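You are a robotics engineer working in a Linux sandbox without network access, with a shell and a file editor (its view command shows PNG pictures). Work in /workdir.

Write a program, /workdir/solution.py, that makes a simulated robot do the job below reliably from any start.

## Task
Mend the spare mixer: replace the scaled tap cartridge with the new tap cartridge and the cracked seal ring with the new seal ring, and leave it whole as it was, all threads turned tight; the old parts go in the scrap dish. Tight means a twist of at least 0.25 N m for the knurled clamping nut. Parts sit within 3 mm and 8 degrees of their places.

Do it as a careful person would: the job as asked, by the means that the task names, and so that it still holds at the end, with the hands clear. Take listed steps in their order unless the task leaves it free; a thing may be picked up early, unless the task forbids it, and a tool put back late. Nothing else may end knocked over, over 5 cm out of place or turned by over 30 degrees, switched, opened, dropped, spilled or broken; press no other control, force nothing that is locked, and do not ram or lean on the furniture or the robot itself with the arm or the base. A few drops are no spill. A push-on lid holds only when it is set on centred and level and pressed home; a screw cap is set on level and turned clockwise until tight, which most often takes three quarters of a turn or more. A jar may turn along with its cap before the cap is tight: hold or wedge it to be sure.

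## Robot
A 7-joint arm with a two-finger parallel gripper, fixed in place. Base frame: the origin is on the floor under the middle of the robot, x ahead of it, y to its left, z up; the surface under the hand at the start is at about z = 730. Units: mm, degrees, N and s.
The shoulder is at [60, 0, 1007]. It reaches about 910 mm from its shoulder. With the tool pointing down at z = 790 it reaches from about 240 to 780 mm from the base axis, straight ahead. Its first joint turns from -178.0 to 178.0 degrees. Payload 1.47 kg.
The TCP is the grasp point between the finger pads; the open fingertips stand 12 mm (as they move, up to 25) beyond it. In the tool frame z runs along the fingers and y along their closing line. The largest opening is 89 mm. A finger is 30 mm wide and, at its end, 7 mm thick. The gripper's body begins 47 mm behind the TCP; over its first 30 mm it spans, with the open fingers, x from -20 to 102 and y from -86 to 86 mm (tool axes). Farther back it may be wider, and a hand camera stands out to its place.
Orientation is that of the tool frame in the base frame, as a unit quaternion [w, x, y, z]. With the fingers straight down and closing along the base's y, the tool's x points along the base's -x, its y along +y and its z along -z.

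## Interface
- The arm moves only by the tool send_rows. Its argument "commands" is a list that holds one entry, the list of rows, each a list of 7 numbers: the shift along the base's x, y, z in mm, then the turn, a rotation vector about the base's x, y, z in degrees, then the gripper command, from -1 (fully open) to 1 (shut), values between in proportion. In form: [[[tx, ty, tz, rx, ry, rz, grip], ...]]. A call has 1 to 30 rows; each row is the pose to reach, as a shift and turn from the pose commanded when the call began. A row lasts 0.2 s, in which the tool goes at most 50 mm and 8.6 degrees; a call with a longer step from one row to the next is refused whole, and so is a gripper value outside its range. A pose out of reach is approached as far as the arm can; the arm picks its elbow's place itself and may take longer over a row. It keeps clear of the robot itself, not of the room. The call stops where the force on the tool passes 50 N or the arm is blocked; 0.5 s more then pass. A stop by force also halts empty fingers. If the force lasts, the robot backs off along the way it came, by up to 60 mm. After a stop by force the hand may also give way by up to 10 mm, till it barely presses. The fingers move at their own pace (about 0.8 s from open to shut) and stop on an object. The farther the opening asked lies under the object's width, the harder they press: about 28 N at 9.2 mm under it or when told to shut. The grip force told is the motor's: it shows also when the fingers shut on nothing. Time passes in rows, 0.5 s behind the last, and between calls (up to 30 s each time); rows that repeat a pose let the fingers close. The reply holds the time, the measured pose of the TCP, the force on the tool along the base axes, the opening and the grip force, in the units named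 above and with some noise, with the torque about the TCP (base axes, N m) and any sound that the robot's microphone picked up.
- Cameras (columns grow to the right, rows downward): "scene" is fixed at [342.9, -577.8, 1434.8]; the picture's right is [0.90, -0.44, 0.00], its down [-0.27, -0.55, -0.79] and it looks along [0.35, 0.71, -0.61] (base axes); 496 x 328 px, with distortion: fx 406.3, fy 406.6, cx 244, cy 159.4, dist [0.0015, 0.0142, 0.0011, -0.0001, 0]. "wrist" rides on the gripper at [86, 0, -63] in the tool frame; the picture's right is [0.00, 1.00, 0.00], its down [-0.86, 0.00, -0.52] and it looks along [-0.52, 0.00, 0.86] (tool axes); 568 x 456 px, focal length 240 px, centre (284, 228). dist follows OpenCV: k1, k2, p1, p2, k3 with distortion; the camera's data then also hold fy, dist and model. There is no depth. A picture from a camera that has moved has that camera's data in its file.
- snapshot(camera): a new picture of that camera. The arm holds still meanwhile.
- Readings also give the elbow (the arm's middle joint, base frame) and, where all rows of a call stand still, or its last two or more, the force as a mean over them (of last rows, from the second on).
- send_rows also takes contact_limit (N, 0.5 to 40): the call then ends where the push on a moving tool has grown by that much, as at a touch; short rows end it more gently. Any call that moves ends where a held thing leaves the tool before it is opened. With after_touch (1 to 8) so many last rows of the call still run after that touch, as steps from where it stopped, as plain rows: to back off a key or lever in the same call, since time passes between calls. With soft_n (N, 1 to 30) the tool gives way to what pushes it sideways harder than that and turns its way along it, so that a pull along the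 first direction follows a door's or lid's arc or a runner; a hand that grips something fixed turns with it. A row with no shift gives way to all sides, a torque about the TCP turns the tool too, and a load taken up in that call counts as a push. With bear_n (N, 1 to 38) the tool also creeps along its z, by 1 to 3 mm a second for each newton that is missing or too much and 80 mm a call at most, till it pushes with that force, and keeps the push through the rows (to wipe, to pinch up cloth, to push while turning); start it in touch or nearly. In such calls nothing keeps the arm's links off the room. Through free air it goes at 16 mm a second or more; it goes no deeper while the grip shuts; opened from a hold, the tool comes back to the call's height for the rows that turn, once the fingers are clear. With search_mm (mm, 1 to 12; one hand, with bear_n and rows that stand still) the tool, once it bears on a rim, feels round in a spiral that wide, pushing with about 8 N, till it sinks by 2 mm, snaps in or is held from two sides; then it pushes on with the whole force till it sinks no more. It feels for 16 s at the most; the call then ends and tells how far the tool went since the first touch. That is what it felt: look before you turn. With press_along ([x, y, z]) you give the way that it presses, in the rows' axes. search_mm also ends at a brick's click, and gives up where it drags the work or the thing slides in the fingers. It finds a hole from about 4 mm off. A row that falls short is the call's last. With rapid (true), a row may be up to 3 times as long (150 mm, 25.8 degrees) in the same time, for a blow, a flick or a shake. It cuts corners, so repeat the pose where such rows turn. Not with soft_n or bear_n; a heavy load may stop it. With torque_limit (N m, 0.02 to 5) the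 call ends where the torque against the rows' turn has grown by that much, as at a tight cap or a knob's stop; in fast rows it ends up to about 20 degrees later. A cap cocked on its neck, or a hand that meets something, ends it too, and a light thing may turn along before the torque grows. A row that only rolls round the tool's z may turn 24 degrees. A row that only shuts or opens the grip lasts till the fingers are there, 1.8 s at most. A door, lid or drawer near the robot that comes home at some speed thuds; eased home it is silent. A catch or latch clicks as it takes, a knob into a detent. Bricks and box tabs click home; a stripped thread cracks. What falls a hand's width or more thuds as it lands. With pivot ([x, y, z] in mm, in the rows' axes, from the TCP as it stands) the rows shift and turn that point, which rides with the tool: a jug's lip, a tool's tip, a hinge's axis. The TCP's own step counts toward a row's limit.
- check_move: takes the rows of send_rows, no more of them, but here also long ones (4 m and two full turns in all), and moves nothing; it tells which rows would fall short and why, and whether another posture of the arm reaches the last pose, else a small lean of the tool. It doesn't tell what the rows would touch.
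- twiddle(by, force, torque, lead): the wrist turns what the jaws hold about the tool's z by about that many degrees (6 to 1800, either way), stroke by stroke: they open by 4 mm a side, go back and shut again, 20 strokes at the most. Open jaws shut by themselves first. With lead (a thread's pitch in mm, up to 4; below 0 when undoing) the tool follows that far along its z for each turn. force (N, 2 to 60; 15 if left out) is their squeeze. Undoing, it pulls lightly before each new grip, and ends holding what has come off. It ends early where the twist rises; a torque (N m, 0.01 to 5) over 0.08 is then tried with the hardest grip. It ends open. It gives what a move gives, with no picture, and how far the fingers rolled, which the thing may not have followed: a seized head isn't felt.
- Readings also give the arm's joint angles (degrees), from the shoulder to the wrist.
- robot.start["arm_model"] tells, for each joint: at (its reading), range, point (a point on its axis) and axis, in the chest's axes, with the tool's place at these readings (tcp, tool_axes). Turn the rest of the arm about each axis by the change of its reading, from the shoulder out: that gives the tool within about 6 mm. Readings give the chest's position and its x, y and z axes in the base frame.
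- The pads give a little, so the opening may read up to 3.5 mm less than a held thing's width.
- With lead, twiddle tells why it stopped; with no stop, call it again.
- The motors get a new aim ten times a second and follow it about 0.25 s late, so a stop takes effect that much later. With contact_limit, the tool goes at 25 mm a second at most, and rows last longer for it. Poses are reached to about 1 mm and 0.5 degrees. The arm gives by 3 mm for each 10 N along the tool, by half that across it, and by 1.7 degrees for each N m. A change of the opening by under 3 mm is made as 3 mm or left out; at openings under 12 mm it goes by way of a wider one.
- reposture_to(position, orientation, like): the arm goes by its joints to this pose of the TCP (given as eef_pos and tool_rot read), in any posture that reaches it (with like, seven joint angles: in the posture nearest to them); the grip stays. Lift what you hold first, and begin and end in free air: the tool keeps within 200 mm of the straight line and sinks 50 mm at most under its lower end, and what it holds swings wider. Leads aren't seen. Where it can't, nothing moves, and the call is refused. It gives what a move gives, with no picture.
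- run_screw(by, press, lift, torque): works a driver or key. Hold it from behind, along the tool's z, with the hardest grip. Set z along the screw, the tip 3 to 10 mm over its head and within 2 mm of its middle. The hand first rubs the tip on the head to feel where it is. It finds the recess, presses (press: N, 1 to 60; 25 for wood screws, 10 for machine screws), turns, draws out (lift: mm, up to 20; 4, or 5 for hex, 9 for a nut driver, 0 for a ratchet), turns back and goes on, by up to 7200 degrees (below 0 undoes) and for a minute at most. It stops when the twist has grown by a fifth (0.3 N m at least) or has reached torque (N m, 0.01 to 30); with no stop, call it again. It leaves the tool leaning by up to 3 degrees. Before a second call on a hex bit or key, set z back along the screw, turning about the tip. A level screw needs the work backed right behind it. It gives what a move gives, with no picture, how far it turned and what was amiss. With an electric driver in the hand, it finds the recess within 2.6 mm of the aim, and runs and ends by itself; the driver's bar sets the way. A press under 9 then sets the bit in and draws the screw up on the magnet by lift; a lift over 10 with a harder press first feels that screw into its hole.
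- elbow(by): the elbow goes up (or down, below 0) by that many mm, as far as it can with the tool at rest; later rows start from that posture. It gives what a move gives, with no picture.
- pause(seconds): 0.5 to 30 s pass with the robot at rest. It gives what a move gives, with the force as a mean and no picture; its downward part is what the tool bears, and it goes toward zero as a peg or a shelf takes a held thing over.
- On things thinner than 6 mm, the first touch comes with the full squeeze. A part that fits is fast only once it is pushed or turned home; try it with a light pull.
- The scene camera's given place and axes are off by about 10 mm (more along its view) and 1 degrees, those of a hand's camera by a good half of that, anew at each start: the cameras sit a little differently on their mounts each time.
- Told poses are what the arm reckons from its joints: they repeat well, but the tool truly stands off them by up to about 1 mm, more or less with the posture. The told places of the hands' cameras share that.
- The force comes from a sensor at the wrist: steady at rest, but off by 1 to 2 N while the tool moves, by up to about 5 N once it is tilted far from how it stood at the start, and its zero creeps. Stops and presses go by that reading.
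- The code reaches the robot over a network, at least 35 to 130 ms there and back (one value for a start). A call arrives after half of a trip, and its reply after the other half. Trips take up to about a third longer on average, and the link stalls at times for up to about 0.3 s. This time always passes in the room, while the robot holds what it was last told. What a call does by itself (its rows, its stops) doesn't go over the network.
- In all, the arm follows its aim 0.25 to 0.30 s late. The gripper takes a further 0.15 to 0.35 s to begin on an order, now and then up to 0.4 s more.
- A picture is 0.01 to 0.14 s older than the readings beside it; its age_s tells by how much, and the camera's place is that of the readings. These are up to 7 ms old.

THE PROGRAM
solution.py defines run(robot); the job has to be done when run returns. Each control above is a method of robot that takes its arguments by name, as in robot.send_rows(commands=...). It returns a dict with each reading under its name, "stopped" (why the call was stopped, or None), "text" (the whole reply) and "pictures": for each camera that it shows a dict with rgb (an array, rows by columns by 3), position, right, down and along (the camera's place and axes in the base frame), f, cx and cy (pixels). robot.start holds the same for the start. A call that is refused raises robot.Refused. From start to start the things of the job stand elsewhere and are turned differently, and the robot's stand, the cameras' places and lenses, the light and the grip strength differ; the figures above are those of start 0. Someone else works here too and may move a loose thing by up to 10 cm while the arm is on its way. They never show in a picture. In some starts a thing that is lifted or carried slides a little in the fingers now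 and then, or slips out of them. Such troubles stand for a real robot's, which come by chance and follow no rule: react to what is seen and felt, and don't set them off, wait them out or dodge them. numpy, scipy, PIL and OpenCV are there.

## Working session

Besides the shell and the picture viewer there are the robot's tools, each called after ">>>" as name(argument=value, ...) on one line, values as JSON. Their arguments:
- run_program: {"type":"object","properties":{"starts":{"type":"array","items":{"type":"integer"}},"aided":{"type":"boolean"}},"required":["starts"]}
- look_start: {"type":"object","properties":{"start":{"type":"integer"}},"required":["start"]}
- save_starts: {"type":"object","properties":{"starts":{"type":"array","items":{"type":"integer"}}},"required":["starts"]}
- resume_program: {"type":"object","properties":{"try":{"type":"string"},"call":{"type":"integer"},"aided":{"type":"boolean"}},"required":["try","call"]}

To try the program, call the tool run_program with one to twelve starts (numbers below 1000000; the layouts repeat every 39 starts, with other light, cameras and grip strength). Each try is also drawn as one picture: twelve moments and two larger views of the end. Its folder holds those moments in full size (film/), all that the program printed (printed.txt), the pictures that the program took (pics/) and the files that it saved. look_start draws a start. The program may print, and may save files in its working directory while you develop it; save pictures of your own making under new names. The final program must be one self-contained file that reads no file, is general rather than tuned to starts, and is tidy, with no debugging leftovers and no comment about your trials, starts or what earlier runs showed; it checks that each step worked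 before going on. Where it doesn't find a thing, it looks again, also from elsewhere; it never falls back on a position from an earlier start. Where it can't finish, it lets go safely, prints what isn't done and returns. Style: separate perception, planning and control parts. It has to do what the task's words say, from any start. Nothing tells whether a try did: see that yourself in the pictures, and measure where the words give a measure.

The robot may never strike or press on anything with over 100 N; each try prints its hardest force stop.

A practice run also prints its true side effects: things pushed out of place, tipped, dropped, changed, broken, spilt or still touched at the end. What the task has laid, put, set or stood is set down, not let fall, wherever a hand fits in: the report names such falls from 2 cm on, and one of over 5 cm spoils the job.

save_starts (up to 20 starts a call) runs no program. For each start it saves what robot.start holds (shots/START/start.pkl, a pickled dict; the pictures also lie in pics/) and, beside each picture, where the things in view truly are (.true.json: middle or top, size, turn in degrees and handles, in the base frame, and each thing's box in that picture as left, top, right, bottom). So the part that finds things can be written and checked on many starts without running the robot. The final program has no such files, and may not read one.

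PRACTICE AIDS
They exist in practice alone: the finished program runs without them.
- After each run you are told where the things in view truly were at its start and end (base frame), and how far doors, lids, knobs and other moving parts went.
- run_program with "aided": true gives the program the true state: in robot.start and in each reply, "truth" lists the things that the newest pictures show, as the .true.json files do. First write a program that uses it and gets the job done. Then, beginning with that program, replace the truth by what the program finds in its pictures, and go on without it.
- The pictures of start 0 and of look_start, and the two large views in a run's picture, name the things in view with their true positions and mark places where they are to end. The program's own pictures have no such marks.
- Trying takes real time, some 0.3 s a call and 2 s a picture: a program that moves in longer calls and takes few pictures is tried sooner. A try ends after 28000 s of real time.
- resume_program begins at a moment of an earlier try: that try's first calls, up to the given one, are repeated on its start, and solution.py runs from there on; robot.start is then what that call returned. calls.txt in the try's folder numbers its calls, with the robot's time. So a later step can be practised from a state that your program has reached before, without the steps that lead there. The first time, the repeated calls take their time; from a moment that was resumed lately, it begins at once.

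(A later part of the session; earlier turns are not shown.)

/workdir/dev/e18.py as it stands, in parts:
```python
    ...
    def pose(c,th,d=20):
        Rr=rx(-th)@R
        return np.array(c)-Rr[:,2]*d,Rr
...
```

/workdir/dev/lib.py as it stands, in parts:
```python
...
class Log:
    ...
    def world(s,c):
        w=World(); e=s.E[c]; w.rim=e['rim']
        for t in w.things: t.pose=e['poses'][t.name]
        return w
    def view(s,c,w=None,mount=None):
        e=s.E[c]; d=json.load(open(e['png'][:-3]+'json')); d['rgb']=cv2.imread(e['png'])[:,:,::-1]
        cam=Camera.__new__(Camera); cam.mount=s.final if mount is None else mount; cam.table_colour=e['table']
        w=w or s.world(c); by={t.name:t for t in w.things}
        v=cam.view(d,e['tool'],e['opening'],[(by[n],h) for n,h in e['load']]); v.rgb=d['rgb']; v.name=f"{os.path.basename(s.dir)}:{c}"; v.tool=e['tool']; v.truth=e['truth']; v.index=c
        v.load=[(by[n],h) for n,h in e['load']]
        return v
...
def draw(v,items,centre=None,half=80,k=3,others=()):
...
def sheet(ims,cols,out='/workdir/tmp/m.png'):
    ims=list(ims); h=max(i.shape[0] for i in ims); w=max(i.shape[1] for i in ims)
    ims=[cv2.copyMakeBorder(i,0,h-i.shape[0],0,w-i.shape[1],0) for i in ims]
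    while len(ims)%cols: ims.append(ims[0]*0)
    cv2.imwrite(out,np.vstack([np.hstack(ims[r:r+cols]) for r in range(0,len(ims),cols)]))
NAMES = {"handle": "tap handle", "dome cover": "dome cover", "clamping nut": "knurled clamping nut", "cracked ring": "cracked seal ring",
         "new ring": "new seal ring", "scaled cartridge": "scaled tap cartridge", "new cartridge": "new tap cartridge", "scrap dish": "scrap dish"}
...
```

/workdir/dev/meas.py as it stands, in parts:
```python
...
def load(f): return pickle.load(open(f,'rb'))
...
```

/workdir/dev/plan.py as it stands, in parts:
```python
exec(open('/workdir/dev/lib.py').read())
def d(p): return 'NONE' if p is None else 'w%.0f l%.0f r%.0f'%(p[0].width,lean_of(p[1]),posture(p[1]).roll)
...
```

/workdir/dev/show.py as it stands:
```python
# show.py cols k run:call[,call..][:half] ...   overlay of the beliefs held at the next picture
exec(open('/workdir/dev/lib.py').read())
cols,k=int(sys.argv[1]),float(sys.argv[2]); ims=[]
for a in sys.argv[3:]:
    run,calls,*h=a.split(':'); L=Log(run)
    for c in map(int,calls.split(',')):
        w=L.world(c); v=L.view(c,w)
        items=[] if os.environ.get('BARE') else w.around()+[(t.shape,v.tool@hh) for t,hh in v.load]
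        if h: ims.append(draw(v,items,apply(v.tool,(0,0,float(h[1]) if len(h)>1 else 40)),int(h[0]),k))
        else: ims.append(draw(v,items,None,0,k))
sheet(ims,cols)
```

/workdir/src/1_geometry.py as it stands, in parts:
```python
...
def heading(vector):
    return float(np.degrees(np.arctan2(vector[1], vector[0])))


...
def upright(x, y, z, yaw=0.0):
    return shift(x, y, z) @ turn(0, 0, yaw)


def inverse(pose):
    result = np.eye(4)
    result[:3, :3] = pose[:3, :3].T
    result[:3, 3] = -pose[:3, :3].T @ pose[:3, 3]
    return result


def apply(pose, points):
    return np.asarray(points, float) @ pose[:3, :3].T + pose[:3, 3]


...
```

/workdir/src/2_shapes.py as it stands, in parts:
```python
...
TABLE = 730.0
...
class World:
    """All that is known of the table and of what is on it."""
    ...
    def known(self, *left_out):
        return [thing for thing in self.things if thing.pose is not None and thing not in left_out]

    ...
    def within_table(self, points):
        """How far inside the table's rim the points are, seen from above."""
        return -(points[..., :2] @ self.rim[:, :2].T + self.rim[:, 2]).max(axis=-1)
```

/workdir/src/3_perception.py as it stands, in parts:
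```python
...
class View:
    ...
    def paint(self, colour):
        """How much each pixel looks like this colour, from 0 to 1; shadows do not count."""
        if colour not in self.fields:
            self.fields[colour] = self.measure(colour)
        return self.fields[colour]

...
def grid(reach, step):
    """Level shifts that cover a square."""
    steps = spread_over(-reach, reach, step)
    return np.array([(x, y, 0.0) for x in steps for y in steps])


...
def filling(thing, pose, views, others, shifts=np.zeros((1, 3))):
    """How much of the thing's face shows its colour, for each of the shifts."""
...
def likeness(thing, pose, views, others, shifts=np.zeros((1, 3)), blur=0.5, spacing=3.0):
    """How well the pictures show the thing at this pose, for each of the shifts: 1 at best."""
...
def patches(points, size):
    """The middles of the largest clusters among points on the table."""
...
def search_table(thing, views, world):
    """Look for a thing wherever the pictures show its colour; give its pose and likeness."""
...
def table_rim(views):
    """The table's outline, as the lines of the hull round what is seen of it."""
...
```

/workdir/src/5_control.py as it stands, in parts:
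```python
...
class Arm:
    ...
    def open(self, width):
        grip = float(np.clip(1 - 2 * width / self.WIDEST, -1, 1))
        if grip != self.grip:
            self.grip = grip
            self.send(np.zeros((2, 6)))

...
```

```bash
cd /workdir && for r in 014 015 016 017 018; do echo "=== $r: $(tail -n 12 runs/${r}_start1/solution.py | head -3 | cut -c1-100)"; cut -c1-210 runs/${r}_start1/printed.txt | head -60; done | head -200
```

```text
=== 014:         az=np.degrees(np.arctan2(p[1],p[0]))
        s.upd(s.r.reposture_to(position=list(map(float,p)),orientation=[q[3],*q[:3]],like=[az,0,0,80
def run(robot):
[1 rep] p=[505.6  96.  949.6] y=-90.2 F=[0.3 0.2 0. ] Tz=0.0 w=88.9 g=0 j7=-78 
[3 down] p=[506.2  95.8 754.5] y=-90.2 F=[0.3 0.2 0.2] Tz=0.0 w=60.1 g=0 j7=-77 
[5 w50] p=[506.2  95.8 754.7] y=-90.2 F=[0.2 0.2 0.1] Tz=0.0 w=49.9 g=0 j7=-77 
   TRUTH new seal ring [506.0, 96.0, 734.0] 70.0 0 [730.0, 738.0]
[7 up] p=[505.9  96.  775.1] y=-90.2 F=[0.1 0.1 0.1] Tz=0.0 w=49.9 g=0 j7=-77 
   TRUTH new seal ring [506.0, 96.0, 734.0] 70.0 0 [730.0, 738.0]
[9 dn] p=[506.3  96.2 754.1] y=-90.2 F=[0.3 0.1 0.1] Tz=0.0 w=49.9 g=0 j7=-77 
[10 w46] p=[506.4  96.3 754.2] y=-90.2 F=[0.4 0.1 0.5] Tz=0.01 w=46.4 g=1 j7=-77 
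   TRUTH new seal ring [507.0, 96.0, 734.0] 69.0 0 [730.0, 738.0]
[12 up] p=[506.   96.3 775.1] y=-90.2 F=[0.1 0.1 0. ] Tz=0.0 w=46.0 g=0 j7=-77 
   TRUTH new seal ring [506.0, 96.0, 734.0] 69.0 0 [730.0, 738.0]
[14 dn] p=[506.8  96.2 760. ] y=-90.2 F=[-3.7 -0.9 12.1] Tz=0.04 w=47.2 g=4 j7=-77 
[15 w43] p=[506.3  96.2 760.3] y=-90.2 F=[-5.5 -1.3 14.1] Tz=0.01 w=45.2 g=8 j7=-77 
   TRUTH new seal ring [506.0, 96.0, 734.0] 69.0 0 [730.0, 738.0]
[17 up] p=[505.4  95.9 766.9] y=-90.2 F=[0.3 0.1 0.1] Tz=0.0 w=42.9 g=0 j7=-77 stopped in row 4: the held thing left the tool
   TRUTH new seal ring [506.0, 96.0, 734.0] 69.0 0 [730.0, 738.0]
[19 dn] p=[506.5  96.2 761. ] y=-90.2 F=[-5.3 -1.3 14.6] Tz=0.02 w=44.5 g=4 j7=-77 
[20 w40] p=[508.3  96.3 761.9] y=-90.2 F=[-0.7 -0.2  1.7] Tz=-0.01 w=39.4 g=0 j7=-77 stopped in row 3: the held thing left the tool
   TRUTH new seal ring [506.0, 96.0, 734.0] 69.0 0 [730.0, 738.0]
[22 up] p=[506.4  96.4 774.2] y=-90.2 F=[0.2 0.1 0.1] Tz=0.01 w=39.4 g=0 j7=-77 
   TRUTH new seal ring [506.0, 96.0, 734.0] 69.0 0 [730.0, 738.0]
[24 dn] p=[507.7  96.2 761.4] y=-90.2 F=[-3.7 -0.8 16.1] Tz=0.02 w=41.0 g=3 j7=-77 
[25 w37] p=[508.   96.3 761.7] y=-90.2 F=[-4.7 -0.7 16.6] Tz=0.01 w=38.2 g=6 j7=-77 
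   TRUTH new seal ring [506.0, 96.0, 734.0] 69.0 0 [730.0, 738.0]
[27 up] p=[505.9  95.8 767.7] y=-90.1 F=[ 0.1 -0.1  0. ] Tz=0.0 w=36.7 g=0 j7=-77 stopped in row 4: the held thing left the tool
   TRUTH new seal ring [506.0, 96.0, 734.0] 69.0 0 [730.0, 738.0]
[29 dn] p=[507.1  96.1 761.9] y=-90.2 F=[-3.6 -0.7 14.2] Tz=0.01 w=37.4 g=3 j7=-77 
[30 w34] p=[507.3  96.1 762.2] y=-90.2 F=[-4.5 -0.8 14.8] Tz=-0.01 w=35.1 g=4 j7=-77 
   TRUTH new seal ring [506.0, 96.0, 734.0] 69.0 0 [730.0, 738.0]
[32 up] p=[505.4  95.5 765.6] y=-90.2 F=[ 0.3  0.5 -0.2] Tz=0.01 w=33.9 g=0 j7=-77 stopped in row 3: the held thing left the tool
   TRUTH new seal ring [505.0, 96.0, 734.0] 69.0 0 [730.0, 738.0]
[34 dn] p=[506.5  95.6 761.8] y=-90.2 F=[-5.1 -2.1 16.5] Tz=0.03 w=35.1 g=4 j7=-77 
[35 w30] p=[507.6  95.8 762.1] y=-90.2 F=[-5.1 -2.  16.9] Tz=0.01 w=31.2 g=5 j7=-77 
   TRUTH new seal ring [505.0, 96.0, 734.0] 69.0 0 [730.0, 738.0]
[37 up] p=[505.6  95.4 765.7] y=-90.2 F=[0.2 0.  0. ] Tz=0.0 w=29.2 g=0 j7=-77 stopped in row 3: the held thing left the tool
   TRUTH new seal ring [505.0, 96.0, 734.0] 69.0 0 [730.0, 738.0]
[39 dn] p=[507.2  95.6 762.2] y=-90.2 F=[-5.1 -2.1 16.7] Tz=0.03 w=30.8 g=3 j7=-77 
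[40 w25] p=[511.1  95.3 762.3] y=-90.3 F=[-0.7  0.1  2.4] Tz=0.0 w=25.0 g=0 j7=-77 stopped in row 2: the held thing left the tool
   TRUTH new seal ring [506.0, 96.0, 736.0] 69.0 4 [729.0, 742.0]
[42 up] p=[506.2  95.9 773.9] y=-90.3 F=[ 0.2  0.1 -0.1] Tz=0.0 w=25.0 g=0 j7=-76 
   TRUTH new seal ring [505.0, 96.0, 734.0] 69.0 0 [730.0, 738.0]
[44 dn] p=[507.2  96.  762.3] y=-90.3 F=[-7.3 -1.6 19. ] Tz=0.02 w=26.9 g=4 j7=-76 
[45 w15] p=[511.6  96.2 762.8] y=-90.4 F=[-0.9  0.   2.5] Tz=0.01 w=14.4 g=0 j7=-76 stopped in row 2: the held thing left the tool
   TRUTH new seal ring [506.0, 96.0, 734.0] 68.0 0 [730.0, 738.0]
[47 up] p=[506.1  95.7 773.8] y=-90.5 F=[ 0.3  0.1 -0.1] Tz=0.0 w=14.8 g=0 j7=-76 
   TRUTH new seal ring [506.0, 96.0, 734.0] 68.0 0 [730.0, 738.0]
[49 dn] p=[510.2  95.8 760.1] y=-90.3 F=[ 1.  -0.5 10.3] Tz=0.01 w=15.2 g=1 j7=-76 
[50 w0] p=[505.9  96.3 754.1] y=-90.5 F=[-0.7 -0.3  3.5] Tz=-0.01 w=0.0 g=21 j7=-76 
   TRUTH new seal ring [506.0, 96.0, 734.0] 68.0 0 [730.0, 738.0]
[52 up] p=[506.   96.  773.5] y=-90.5 F=[ 0.6  0.1 -0.1] Tz=0.0 w=0.0 g=21 j7=-76 
   TRUTH new seal ring [506.0, 96.0, 734.0] 68.0 0 [730.0, 738.0]
[54 dn] p=[506.7  96.  754.4] y=-90.5 F=[0.2 0.1 2.6] Tz=0.0 w=0.0 g=21 j7=-76 
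   TRUTH new seal ring [513.0, 97.0, 734.0] 68.0 1 [730.0, 739.0]
=== 015:         s.upd(s.r.reposture_to(position=list(map(float,p)),orientation=[q[3],*q[:3]],like=[az,0,0,80
def run(robot):
    a=A(robot); T=a.truth
[1 rep] p=[505.6  96.  949.6] y=-90.2 F=[0.3 0.2 0. ] Tz=0.0 w=88.9 g=0 j7=-78 
[4 w44] p=[506.1  96.  755.1] y=-90.2 F=[0.2 0.1 0. ] Tz=-0.01 w=44.5 g=1 j7=-77 
[6 up] p=[505.9  95.9 774.9] y=-90.2 F=[0.1 0.1 0.2] Tz=0.0 w=44.1 g=0 j7=-77 
   TRUTH new seal ring [507.0, 96.0, 734.0] 68.0 0 [730.0, 738.0]
[13 w41] p=[506.7  96.2 755. ] y=-90.2 F=[0.1 0.2 0.3] Tz=0.0 w=41.3 g=1 j7=-77 
[15 up] p=[506.9  96.1 775.3] y=-90.2 F=[0.3 0.1 0.1] Tz=0.0 w=41.0 g=0 j7=-77 
   TRUTH new seal ring [507.0, 96.0, 734.0] 66.0 0 [730.0, 738.0]
[22 w38] p=[507.3  96.3 755.1] y=-90.2 F=[0.4 0.  1.4] Tz=-0.01 w=38.2 g=1 j7=-77 
[24 up] p=[507.1  96.3 775.1] y=-90.2 F=[0.4 0.  0.1] Tz=0.0 w=37.8 g=0 j7=-77 
   TRUTH new seal ring [507.0, 96.0, 734.0] 67.0 0 [730.0, 738.0]
[31 w34] p=[506.7  95.7 755.1] y=-90.2 F=[0.2 0.1 0.2] Tz=0.02 w=34.3 g=1 j7=-77 
[33 up] p=[506.6  95.7 775.1] y=-90.2 F=[0.3 0.2 0. ] Tz=0.0 w=33.9 g=0 j7=-77 
   TRUTH new seal ring [506.0, 95.0, 734.0] 67.0 0 [730.0, 738.0]
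[40 w28] p=[506.   95.  755.5] y=-90.2 F=[-0.3  0.2  1.7] Tz=-0.01 w=28.5 g=1 j7=-77 
[42 up] p=[505.7  95.1 774.8] y=-90.2 F=[0.4 0.2 0. ] Tz=0.01 w=28.1 g=0 j7=-77 
   TRUTH new seal ring [507.0, 95.0, 734.0] 68.0 0 [730.0, 738.0]
[49 w20] p=[507.2  95.  755.5] y=-90.2 F=[0.9 0.3 1.4] Tz=0.01 w=22.6 g=8 j7=-77 
[51 up] p=[506.8  95.  774.7] y=-90.2 F=[ 0.6  0.1 -0.1] Tz=0.01 w=22.6 g=8 j7=-77 
   TRUTH new seal ring [507.0, 96.0, 754.0] 67.0 0 [750.0, 758.0]
[59 w0] p=[507.2  96.3 756.7] y=-90.2 F=[-1.1 -0.3  5. ] Tz=0.01 w=21.4 g=26 j7=-76 
[61 up] p=[506.7  96.2 775. ] y=-90.2 F=[ 0.5  0.1 -0.1] Tz=0.0 w=21.4 g=26 j7=-76 
   TRUTH new seal ring [507.0, 96.0, 752.0] 67.0 0 [748.0, 756.0]
=== 016:     pull('pull')
    park(430,180,757,66)
    over(mx,my); a.width(40); a.go([mx,my,930],rz(-180)@DOWN); a.snap('a2'); a.width(55); a.go([mx,m
[1 rep] p=[ 615.     8.6 1000.3] y=-89.8 F=[0.2 0.1 0.3] Tz=0.01 w=88.9 g=0 j7=-89 
[4 handle] p=[614.7   7.4 900.8] y=-89.8 F=[ 0.2 -0.1  0.1] Tz=0.0 w=44.1 g=28 j7=-89 
[5 pull] p=[615.4   8.1 913.1] y=-89.8 F=[ 0.1  0.2 -1.2] Tz=-0.01 w=44.1 g=27 j7=-89 heard: pop
[17 dome] p=[614.8   8.2 861.9] y=-89.8 F=[ 0.2  0.  -0.2] Tz=-0.01 w=52.6 g=28 j7=-89 
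[18 pull] p=[615.1   8.  873.9] y=-89.8 F=[ 0.2  0.1 -0.3] Tz=0.01 w=52.6 g=28 j7=-89 heard: pop
[30 back] p=[614.8   7.8 869.3] y=39.8 F=[0.5 0.4 0.4] Tz=0.01 w=65.9 g=0 j7=129 
[31 grip] p=[614.9   7.5 869.3] y=40.0 F=[0.1 0.4 2. ] Tz=0.05 w=47.2 g=27 j7=129 
[32 undo] p=[615.    6.8 870.8] y=-39.5 F=[ 0.4 -2.9 -0.7] Tz=-0.04 w=47.2 g=28 j7=-136 
[35 grip] p=[614.9   7.4 870. ] y=40.0 F=[-2.8 -1.3  1.5] Tz=0.04 w=47.2 g=28 j7=129 
[36 undo] p=[615.3   6.8 871.1] y=-39.9 F=[-0.2 -2.8 -0.2] Tz=-0.03 w=47.2 g=28 j7=-136 
[39 grip] p=[615.1   7.5 871.1] y=40.1 F=[ 0.4  0.  -0.1] Tz=0.03 w=46.8 g=28 j7=129 
[40 undo] p=[614.9   6.7 872.3] y=-39.8 F=[ 0.9 -2.5 -0.8] Tz=-0.02 w=46.8 g=28 j7=-136 
[43 grip] p=[615.1   7.6 872.5] y=40.0 F=[0.4 0.2 0.1] Tz=0.02 w=47.2 g=28 j7=129 
[44 undo] p=[615.3   7.  873.5] y=-39.7 F=[-0.3 -2.6 -0.8] Tz=0.01 w=47.2 g=28 j7=-136 
[45 pull] p=[615.2   8.  885.7] y=-40.0 F=[ 0.6  0.1 -1.3] Tz=0.0 w=47.2 g=27 j7=-136 
[60 cart] p=[615.2   7.4 875.7] y=179.9 F=[ 0.2  0.  -0.2] Tz=0.01 w=34.7 g=28 j7=1 
[62 pull] p=[615.2   7.6 878.4] y=179.9 F=[ 0.1 -1.1 -1.4] Tz=0.01 w=34.7 g=28 j7=1 
[63 pull] p=[615.3   7.5 881.9] y=179.9 F=[ 0.1 -0.3 -0.8] Tz=0.02 w=34.7 g=28 j7=1 
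[64 pull] p=[615.    7.5 885.5] y=179.9 F=[ 0.4 -0.3 -0.6] Tz=0.01 w=34.7 g=28 j7=1 
[65 pull] p=[615.3   7.2 887.3] y=179.9 F=[ 0.3  0.1 -1. ] Tz=0.02 w=34.7 g=28 j7=1 
[66 pull] p=[615.    7.3 890.8] y=179.9 F=[ 0.6  0.2 -1.2] Tz=-0.01 w=34.7 g=27 j7=1 
[67 pull] p=[615.6   7.4 894. ] y=179.9 F=[ 0.1 -0.9 -0.8] Tz=0.0 w=34.7 g=28 j7=1 
[68 pull] p=[615.2   7.5 896.6] y=179.9 F=[ 0.9 -0.3 -1.3] Tz=0.0 w=34.7 g=28 j7=1 
[69 pull] p=[615.    7.5 899.5] y=179.9 F=[ 0.7  0.3 -1.1] Tz=0.01 w=34.7 g=28 j7=1 
[70 pull] p=[615.2   7.7 902.5] y=179.9 F=[ 0.6  0.6 -0.9] Tz=0.0 w=34.7 g=28 j7=1 
[71 pull] p=[614.9   7.8 906.1] y=179.9 F=[ 0.5  0.6 -1. ] Tz=0.0 w=34.7 g=28 j7=1 
[72 up] p=[615.1   8.1 965.2] y=179.9 F=[ 0.6  0.7 -1. ] Tz=0.0 w=34.7 g=28 j7=1 
   TRUTH scaled tap cartridge [614.0, 9.0, 945.0] -90.0 0 [911.0, 979.0]
   TRUTH cracked seal ring [615.0, 8.0, 836.0] -90.0 0 [832.0, 840.0]
   TRUTH scaled tap cartridge [638.0, -208.0, 768.0] 1.0 0 [734.0, 802.0]
=== 017:         s.upd(s.r.reposture_to(position=list(map(float,p)),orientation=[q[3],*q[:3]],like=[az,0,0,80
def run(robot):
    a=A(robot); T=a.truth
[3 grip] p=[614.5   7.3 857.8] y=-90.2 F=[ 0.5  0.4 -0.3] Tz=0.01 w=47.2 g=28 j7=-86 
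[5 up] p=[614.6   7.8 868.3] y=-90.2 F=[ 0.5  0.4 -0.6] Tz=0.01 w=47.2 g=27 j7=-86 
[6 pull] p=[614.7   7.8 869.5] y=-90.2 F=[ 0.6  0.3 -0.6] Tz=0.01 w=47.2 g=28 j7=-86 
   TRUTH cracked seal ring [615.0, 8.0, 848.0] -90.0 0 [844.0, 852.0]
[8 pull] p=[614.6   7.5 870.3] y=-90.1 F=[-7.  -0.2 23.2] Tz=0.06 w=42.9 g=17 j7=-86 stops so far: 1, the hardest at 50 N | stopped in row 3: the force on the tool passed its limit at 50 N (the readings are fro
   TRUTH cracked seal ring [615.0, 8.0, 848.0] -90.0 0 [844.0, 852.0]
[10 grip] p=[614.6   7.5 870.2] y=-90.1 F=[-2.8  0.3  2.6] Tz=0.01 w=42.9 g=24 j7=-86 stops so far: 2, the hardest at 50 N | stopped in row 2: the force on the tool passed its limit at 50 N (the readings are fr
   TRUTH cracked seal ring [615.0, 8.0, 848.0] -90.0 0 [844.0, 852.0]
[12 up] p=[615.    7.2 873.4] y=-90.0 F=[ 4.2  1.3 -3.2] Tz=-0.01 w=44.9 g=28 j7=-87 stops so far: 3, the hardest at 50 N | stopped in row 4: the force on the tool passed its limit at 50 N (the readings are fro
   TRUTH cracked seal ring [615.0, 8.0, 849.0] -90.0 0 [845.0, 854.0]
=== 018:     cx,cy=714,239; cyaw=-175
    # rib direction = yaw-90; tool yaw such that rib faces away from camera
    ty=cyaw-90
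[7 dn] p=[714.  238.8 783.6] y=-93.6 F=[ 0.6  0.4 -0.6] Tz=0.01 w=59.7 g=0 j7=-53 
[8 grip] p=[714.1 238.7 783.7] y=-93.6 F=[ 0.7  0.4 -0.3] Tz=0.01 w=34.3 g=28 j7=-53 
!! None 327.0, 97.1, 1096.0]
out of reach, approached as far as the arm can: row 10 (row 10: the arm is stretched; short by 18.0 mm and 0.0 degrees)
joints allow a turn about the tool's z of: [240.0, -110.0]
chest position: [-0.0, -0.0, 1007.1]
chest axes: [[1.0, 0.0, 0.0], [0.0, 1.0, 0.0], [0.0, 0.0, 1.0]]
[12 pre] p=[614.4   7.7 906.7] y=180.0 F=[ 0.4  0.4 -0.9] Tz=0.01 w=34.3 g=28 j7=6 
   TRUTH new tap cartridge [614.0, 9.0, 887.0] 99.0 1 [853.0, 921.0]
[14 touch] p=[615.4   6.9 883.4] y=180.0 F=[ 3.1 -0.7  0.2] Tz=0.02 w=34.3 g=28 j7=6 stopped in row 20: the force on the tool changed by as much as was asked
   TRUTH new tap cartridge [615.0, 8.0, 864.0] 99.0 1 [829.0, 898.0]
   TRUTH new tap cartridge [614.0, 8.0, 862.0] 99.0 4 [827.0, 898.0]
[22 grip] p=[505.5  96.5 756.3] y=-90.1 F=[0.2 0.4 1.3] Tz=0.01 w=21.4 g=28 j7=-65 
   TRUTH new seal ring [615.0, 7.0, 897.0] 68.0 1 [893.0, 902.0]
[27 touch] p=[615.3   7.7 917.6] y=-90.1 F=[ 0.5  0.3 -0.5] Tz=0.01 w=36.3 g=29 j7=-83 
   TRUTH new seal ring [616.0, 7.0, 895.0] 68.0 1 [891.0, 900.0]
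[29 touch] p=[615.1   7.7 915.7] y=-90.1 F=[ 0.4  0.4 -0.5] Tz=0.02 w=37.8 g=28 j7=-83 
   TRUTH new seal ring [617.0, 7.0, 894.0] 68.0 1 [889.0, 898.0]
[31 touch] p=[615.1   7.6 913.4] y=-90.1 F=[ 0.6  0.4 -0.5] Tz=0.01 w=38.6 g=28 j7=-83 
   TRUTH new seal ring [617.0, 7.0, 892.0] 68.0 1 [887.0, 896.0]
[33 touch] p=[615.2   7.7 911.7] y=-90.1 F=[ 0.5  0.4 -0.4] Tz=0.01 w=39.4 g=28 j7=-83 
   TRUTH new seal ring [617.0, 8.0, 890.0] 68.0 1 [885.0, 894.0]
[35 touch] p=[615.2   7.9 909.6] y=-90.1 F=[ 0.5  0.6 -0.4] Tz=0.0 w=39.4 g=28 j7=-83 
   TRUTH new seal ring [617.0, 8.0, 888.0] 68.0 1 [883.0, 892.0]
[37 touch] p=[615.2   7.6 907.5] y=-90.1 F=[ 0.7  0.3 -0.6] Tz=0.01 w=39.4 g=28 j7=-83 
   TRUTH new seal ring [617.0, 8.0, 885.0] 68.0 1 [881.0, 890.0]
[39 touch] p=[615.    7.9 906.1] y=-90.1 F=[ 0.5  0.4 -0.6] Tz=0.02 w=39.8 g=28 j7=-83 
   TRUTH new seal ring [617.0, 8.0, 884.0] 68.0 1 [880.0, 889.0]
[41 touch] p=[615.3   7.7 904.1] y=-90.1 F=[ 0.7  0.5 -0.4] Tz=0.02 w=39.8 g=28 j7=-83 
   TRUTH new seal ring [617.0, 8.0, 882.0] 68.0 1 [878.0, 886.0]
[43 touch] p=[615.    7.9 901.6] y=-90.1 F=[ 0.5  0.6 -0.3] Tz=0.01 w=40.6 g=28 j7=-83 
   TRUTH new seal ring [617.0, 7.0, 880.0] 68.0 1 [875.0, 884.0]
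[45 touch] p=[615.    7.8 899.4] y=-90.1 F=[ 0.5  0.6 -0.7] Tz=0.02 w=41.0 g=29 j7=-83 
   TRUTH new seal ring [617.0, 7.0, 878.0] 68.0 1 [873.0, 882.0]
[47 touch] p=[615.    7.6 897.7] y=-90.1 F=[ 0.5  0.5 -0.5] Tz=0.02 w=41.0 g=27 j7=-83 
   TRUTH new seal ring [617.0, 7.0, 876.0] 68.0 1 [871.0, 880.0]
[49 touch] p=[615.2   7.5 895.3] y=-90.1 F=[ 0.5  0.4 -0.3] Tz=0.01 w=41.0 g=28 j7=-83 
   TRUTH new seal ring [617.0, 7.0, 873.0] 68.0 1 [868.0, 878.0]
```

```bash
cd /workdir && cut -c1-200 runs/018_start1/printed.txt | tail -n +41 | head -40; tail -n 22 runs/018_start1/solution.py | cut -c1-220;  for r in 023; do cut -c1-200 runs/${r}_start1/printed.txt | head -50;  tail -n 14 runs/${r}_start1/solution.py | cut -c1-320; done
```

```text
        n=int(np.ceil(abs(dz)/step))
        return s.rows([[0,0,dz*(i+1)/n,0,0,0,s.grip] for i in range(n)],tag,contact_limit=lim)
    def rep(s,p,yaw,j7):
        q=Rot.from_matrix(rz(yaw)@DOWN).as_quat()
        az=np.degrees(np.arctan2(p[1],p[0]))
        s.upd(s.r.reposture_to(position=list(map(float,p)),orientation=[q[3],*q[:3]],like=[az,0,0,80,0,80,j7]),'rep'); s.cp=np.array(p,float); s.cR=rz(yaw)@DOWN
def run(robot):
    a=A(robot); a.snap('z','scene'); T=a.truth
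    mx,my=615,7.6
    R=rz(-90)@DOWN
    cx,cy=714,239; cyaw=-175
    # rib direction = yaw-90; tool yaw such that rib faces away from camera
    ty=cyaw-90
    a.go([cx,cy,965]); a.roll(ty+90); a.width(60); a.go([cx,cy,830]); a.snap('k00'); a.go([cx,cy,784],tag='dn'); a.width(0,tag='grip'); a.snap('k01')
    a.go([cx,cy,980],step=20); a.go([mx,my,980],rz(-180)@DOWN); a.go([mx,my,908],tag='pre'); a.snap('k02'); a.tr('new tap')
    a.touch(-40,6,step=1.5); a.snap('k03'); a.tr('new tap')
    a.width(55); a.go([mx,my,965]); a.snap('k04'); a.tr('new tap')
    x,y=506,96
    a.go([x,y,965],R); a.width(60); a.go([x,y,756]); a.width(0,tag='grip'); a.go([x,y,965],step=20); a.go([mx,my,965]); a.go([mx,my,920]); a.snap('k05'); a.tr('new seal')
    for i in range(12):
        r=a.touch(-2,4,step=1); a.snap(f'k{i+6:02d}'); a.tr('new seal')
        if r['stopped']: break
[4 touch] p=[ 500.1 -200.1  807.7] y=180.0 F=[0.5 0.5 0.1] Tz=0.02 w=9.4 g=28 j7=-27 stopped in row 11: the force on the tool changed by as much as was asked
   TRUTH scaled tap cartridge [500.0, -200.0, 764.0] -90.0 0 [730.0, 798.0]
   TRUTH cracked seal ring [504.0, -200.0, 760.0] -88.0 35 [743.0, 777.0]
   TRUTH scaled tap cartridge [500.0, -200.0, 764.0] -90.0 0 [730.0, 798.0]
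   TRUTH cracked seal ring [504.0, -199.0, 760.0] -88.0 35 [743.0, 777.0]
[9 ring] p=[ 503.6 -199.3  778.3] y=180.0 F=[ 0.7  0.3 -0.4] Tz=0.0 w=47.2 g=28 j7=-28 
   TRUTH scaled tap cartridge [500.0, -199.0, 764.0] -90.0 0 [730.0, 798.0]
   TRUTH cracked seal ring [504.0, -199.0, 760.0] -88.0 35 [743.0, 777.0]
[11 lev] p=[ 503.7 -199.4  780.7] y=180.0 F=[ 0.6  0.4 -0.6] Tz=0.01 w=47.2 g=27 j7=-28 
   TRUTH scaled tap cartridge [500.0, -199.0, 764.0] -90.0 0 [730.0, 798.0]
   TRUTH cracked seal ring [504.0, -199.0, 762.0] -88.0 35 [745.0, 779.0]
[13 lev] p=[ 498.9 -199.4  784. ] y=180.0 F=[ 0.3  0.6 -0.6] Tz=0.0 w=47.2 g=28 j7=-43 
   TRUTH scaled tap cartridge [500.0, -199.0, 764.0] -90.0 0 [730.0, 798.0]
   TRUTH cracked seal ring [503.0, -199.0, 766.0] -88.0 21 [754.0, 778.0]
[15 lev] p=[ 492.2 -199.9  782.7] y=-179.9 F=[ 0.3  0.3 -0.5] Tz=-0.01 w=47.2 g=27 j7=-93 
   TRUTH scaled tap cartridge [501.0, -199.0, 764.0] -90.0 0 [730.0, 798.0]
   TRUTH cracked seal ring [501.0, -200.0, 766.0] -88.0 7 [759.0, 773.0]
[17 lev] p=[ 490.9 -199.1  782.3] y=-179.8 F=[-0.2  0.7 -0.7] Tz=-0.04 w=47.2 g=28 j7=-106 
   TRUTH scaled tap cartridge [500.0, -200.0, 764.0] -91.0 0 [730.0, 798.0]
   TRUTH cracked seal ring [500.0, -199.0, 766.0] -88.0 5 [760.0, 772.0]
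[19 lev] p=[ 490.8 -199.4  771.3] y=-179.8 F=[ 0.2  0.6 -0.8] Tz=-0.03 w=47.2 g=28 j7=-120 
   TRUTH scaled tap cartridge [500.0, -200.0, 764.0] -91.0 0 [730.0, 798.0]
   TRUTH cracked seal ring [500.0, -199.0, 755.0] -88.0 5 [749.0, 762.0]
[21 lev] p=[ 490.7 -199.9  760.2] y=-179.8 F=[ 0.1  0.2 -0.6] Tz=-0.01 w=47.2 g=28 j7=-133 
   TRUTH scaled tap cartridge [500.0, -200.0, 764.0] -91.0 0 [730.0, 798.0]
   TRUTH cracked seal ring [500.0, -200.0, 744.0] -88.0 5 [738.0, 751.0]
   TRUTH scaled tap cartridge [500.0, -200.0, 764.0] -91.0 0 [730.0, 798.0]
   TRUTH cracked seal ring [499.0, -199.0, 734.0] -89.0 0 [730.0, 738.0]
[28 t] p=[713.8 238.9 899.7] y=-85.1 F=[ 0.2  0.6 -0.5] Tz=0.01 w=60.5 g=0 j7=-61 
[29 roll] p=[713.6 240.4 899.6] y=94.9 F=[ 0.3  0.4 -0.6] Tz=0.0 w=60.5 g=0 j7=114 
[33 dn] p=[713.9 239.3 784.2] y=95.2 F=[ 0.5  0.5 -0.5] Tz=0.0 w=60.5 g=0 j7=117 
[34 grip] p=[713.9 239.2 784.3] y=95.2 F=[ 0.4  0.4 -0.5] Tz=0.0 w=34.7 g=28 j7=117 
   TRUTH new tap cartridge [714.0, 239.0, 764.0] -175.0 0 [730.0, 798.0]
[39 pre] p=[615.1   8.5 909.6] y=180.0 F=[ 0.3  0.4 -0.9] Tz=0.02 w=34.7 g=27 j7=20 
   TRUTH new tap cartridge [617.0, 9.0, 889.0] -90.0 0 [855.0, 923.0]
[41 touch] p=[615.3   7.8 902.3] y=-179.9 F=[0.  0.3 0.4] Tz=0.02 w=34.7 g=27 j7=20 stopped in row 9: the force on the tool changed by as much as was asked
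   TRUTH new tap cartridge [617.0, 9.0, 882.0] -90.0 0 [848.0, 916.0]
    a.go(c+[0,0,19]); a.width(0,tag='ring'); a.snap('k02'); a.tr('crack','scaled')
    def pose(c,th):
        Rr=ry(th)@R
        return c-Rr[:,2]*19,Rr
    for cc,th in (([x+4,y,762],0),([x+3,y,765],-14),([x+1,y,766],-28),([x,y,766],-30),([x,y,755],-30),([x,y,744],-30)):
        a.go(*pose(np.array(cc),th),step=3,astep=3,tag='lev'); a.snap(f'k1{-th}_{cc[2]}'); a.tr('crack','scaled')
    a.width(60); a.go(a.cp-a.cR[:,2]*90); a.snap('k03'); a.tr('crack','scaled')
    a.go([x,y,965],R)
    # new cartridge
    cx,cy=714,239
    a.go([cx-20,cy-20,965],rz(-135)@DOWN);a.go([cx,cy,900],rz(-85)@DOWN,tag='t');
    a.roll(-180,tag='roll'); a.width(60); a.go([cx,cy,830],rz(-265)@DOWN); a.snap('k20'); a.go([cx,cy,784],tag='dn'); a.width(0,tag='grip'); a.snap('k21'); a.tr('new tap')
    a.go([cx,cy,900],step=20); a.go([cx-30,cy-30,970],step=20); a.go([mx,my,970],rz(-180)@DOWN); a.go([mx,my,910],tag='pre'); a.snap('k22'); a.tr('new tap')
    a.touch(-40,6,step=1.5); a.snap('k23'); a.tr('new tap')
```

```bash
cd /workdir && python3 - <<'E'
exec(open('dev/lib.py').read())
L=Log('035_start3'); print(list(L.E)[:14]); print(L.E[0]['truth'].get('cracked seal ring')); 
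L8=Log('035_start8'); print(L8.E[226]['truth']['new seal ring'])
m0=L.E[0]['mount']
cs=list(L.E)[:3]
w=World(); vs=[L.view(c,w,m0) for c in cs]; w.rim=table_rim(vs)
spots = np.vstack([view.spots('blue', TABLE + 25, []) for view in vs]); print(patches(spots[w.within_table(spots) > 10],55))
s=search_table(w.whole,vs,w); print(s.score,s.pose[:3,3],heading(s.pose[:3,0]))
t=upright(615,8,730,-90); print(likeness(w.whole,t,vs,[],grid(12,2),1.2,5).max(), filling(w.whole,t,vs,[]))
sheet([draw(v,[(w.whole.shape,s.pose)],None,0,1) for v in vs]+[cv2.cvtColor((v.paint('blue')*255).astype(np.uint8),cv2.COLOR_GRAY2BGR) for v in vs],3)
E
```

```text
[0, 2, 5, 8, 9, 12, 13, 15, 18, 21, 23, 25, 29, 31]
None
{'name': 'new seal ring', 'centre': [618.0, 108.0, 854.0], 'size': [47.0, 47.0, 8.0], 'yaw': 89.0, 'tilt': 30, 'foot_top_z': [837.0, 871.0]}
[array([602.5,  12.5, 730. ]), array([ 712.5, -707.5,  730. ]), array([1122.5,  147.5,  730. ]), array([812.5, -97.5, 730. ]), array([ 432.5, -877.5,  730. ]), array([772.5,   7.5, 730. ]), array([1097.5, -382.5,  730. ]), array([ 852.5, -217.5,  730. ])]
0.25935483004481436 [ 471.57 -850.3   730.  ] -89.8000283517324
0.19860968199740997 [0.93]
```

View /workdir/tmp/m.png

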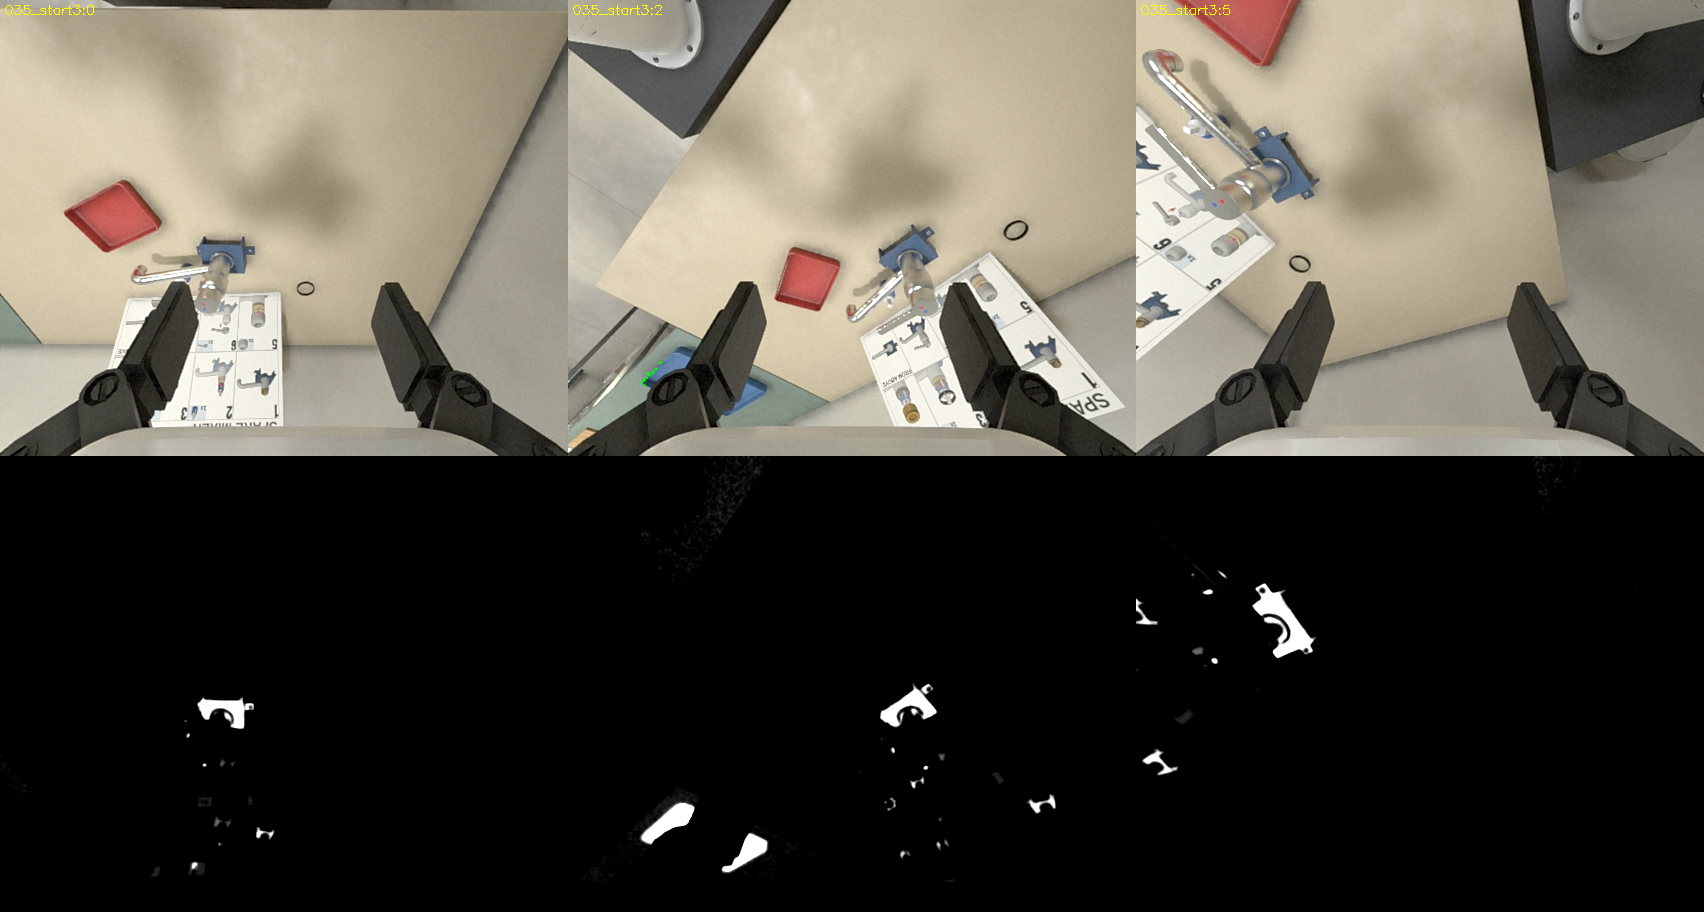

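```bash
cd /workdir && python3 - <<'E'
exec(open('dev/lib.py').read())
for d in sorted(glob.glob('runs/03[45]_*')):
    if not os.path.exists(d+'/log.pkl'): continue
    L=pickle.load(open(d+'/log.pkl','rb')); last={}
    for e in L:
        held={NAMES[n] for n,h in e['load']}
        for n,t in e['truth'].items():
            c=np.array(t.get('centre',t.get('top')),float)
            if n in last and np.linalg.norm(c-last[n][0])>4 and abs(c[2]-last[n][0][2])<3 and c[2]<800 and n not in held: print(d[5:],n,last[n][1],'->',e['call'],last[n][0],c,last[n][2],t['yaw'])
            last[n]=(c,e['call'],t['yaw'])
print(list(last))
E
grep -A3 "fit_ring" runs/035_start6/trace.txt | head -12; BARE= python3 dev/show.py 2 1.3 035_start6:9,11
```

```text
034_start2 new tap cartridge 115 -> 117 [726. 219. 764.] [642. 265. 764.] -176.0 -169.0
035_start6 new tap cartridge 135 -> 137 [ 357. -355.  764.] [ 321. -310.  764.] 110.0 110.0
035_start8 new tap cartridge 172 -> 175 [746. 312. 764.] [725. 382. 764.] -19.0 -27.0
035_start9 tap handle 276 -> 283 [496. 123. 743.] [480. 153. 743.] -120.0 -136.0
['new tap cartridge', 'new seal ring', 'dome cover', 'tap handle', 'scrap dish', 'tap leaflet', 'knurled clamping nut', 'scaled tap cartridge', 'cracked seal ring']
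 150  fit_ring
 150   take new ring
 150    transfer None 0.1s
 150   take new ring
--
 150  fit_ring
 150   take new ring
 150    transfer None 0.2s
 150   take new ring
--
 150  fit_ring
 150   take new ringTraceback (most recent call last):
  File "/workdir/dev/show.py", line 7, in <module>
    w=L.world(c); v=L.view(c,w)
  File "<string>", line 13, in world
KeyError: 11
```

View /workdir/tmp/m.png

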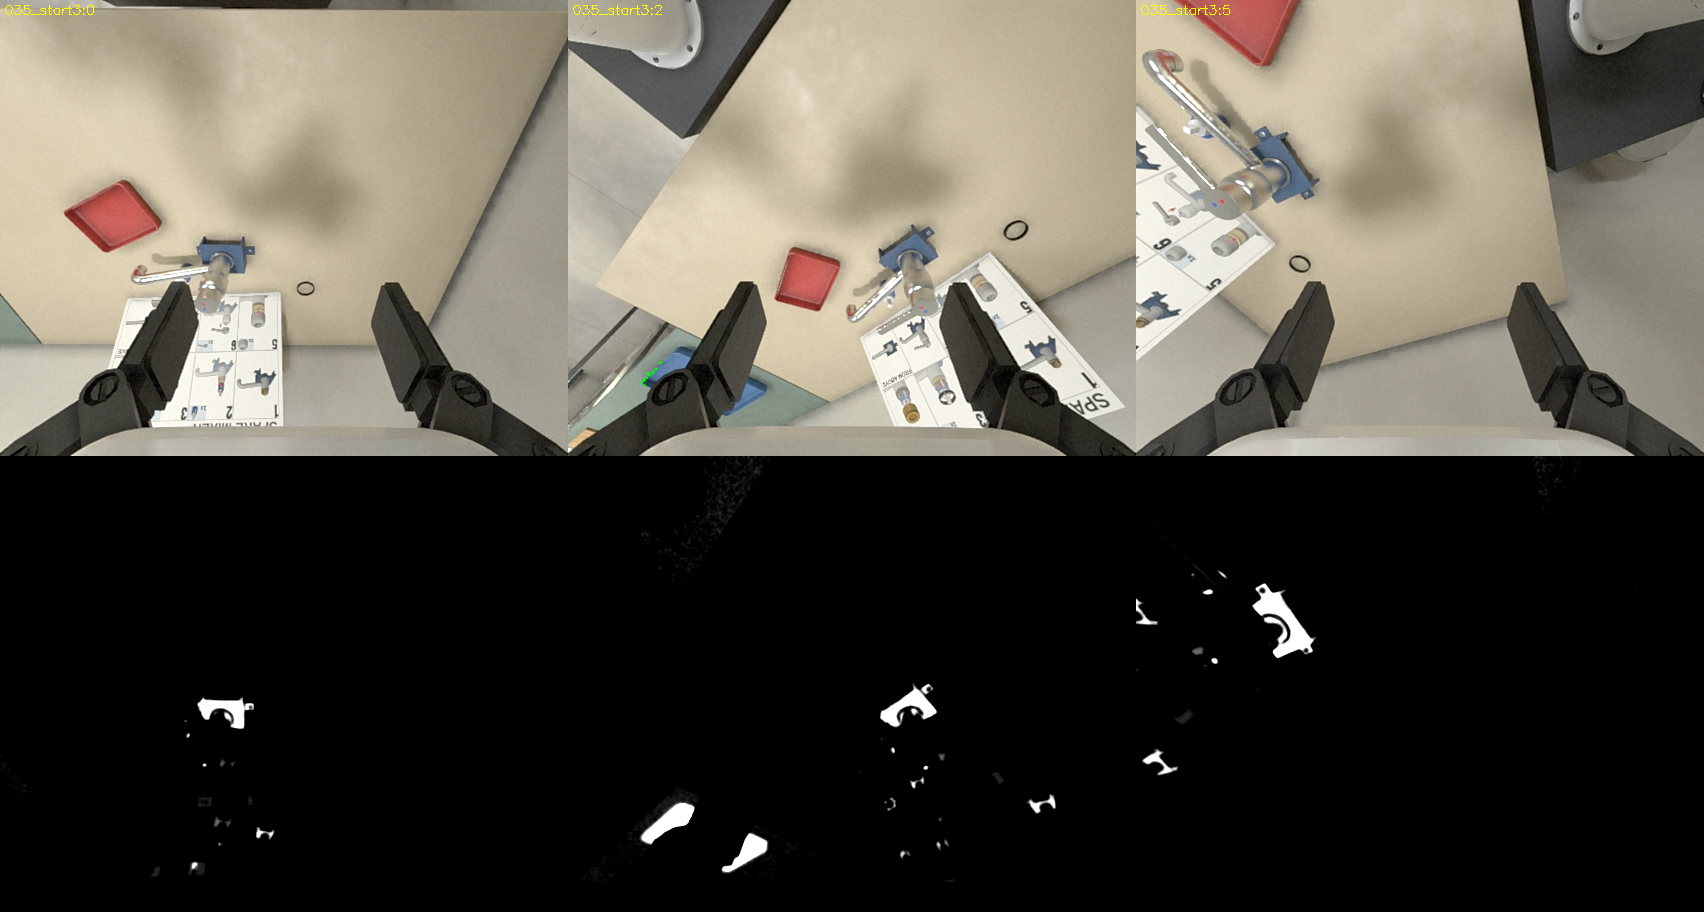

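```bash
cd /workdir && python3 - <<'E'
exec(open('dev/lib.py').read())
L=Log('035_start6'); cs=list(L.E); print(cs)
w=L.world(cs[-1]); 
for t in w.known(): print(t.name, apply(inverse(w.mixer.pose),t.middle), heading((inverse(w.mixer.pose)@t.pose)[:3,0]))
sheet([draw(L.view(c,w),[(t.shape,t.pose) for t in (w.mixer,w.card,w.new_ring)],None,0,1.3) for c in cs[3:7]],2)
E
```

```text
[0, 2, 5, 9, 13, 15, 17, 25, 31, 39, 45, 83, 89, 100, 102, 110, 116, 118, 120, 133, 135, 137, 141, 146]
mixer [55.  0. 59.] 2.694000165291041e-14
card [ 78.14 214.85 134.44] 91.13207802964648
scrap dish [218.65 -47.93  13.75] -151.60990834178963
handle [-168.16  -15.75   13.  ] 104.3725459342209
dome cover [  70.47 -140.96   20.5 ] -108.16398311199808
clamping nut [-176.66 -176.31   11.5 ] -75.10966289219238
cracked ring [230.94 -39.41   7.97] 134.8778911449099
new ring [67.58 57.76  4.  ] 134.88260613721653
scaled cartridge [230.01 -38.74  38.  ] -120.12152121475745
```

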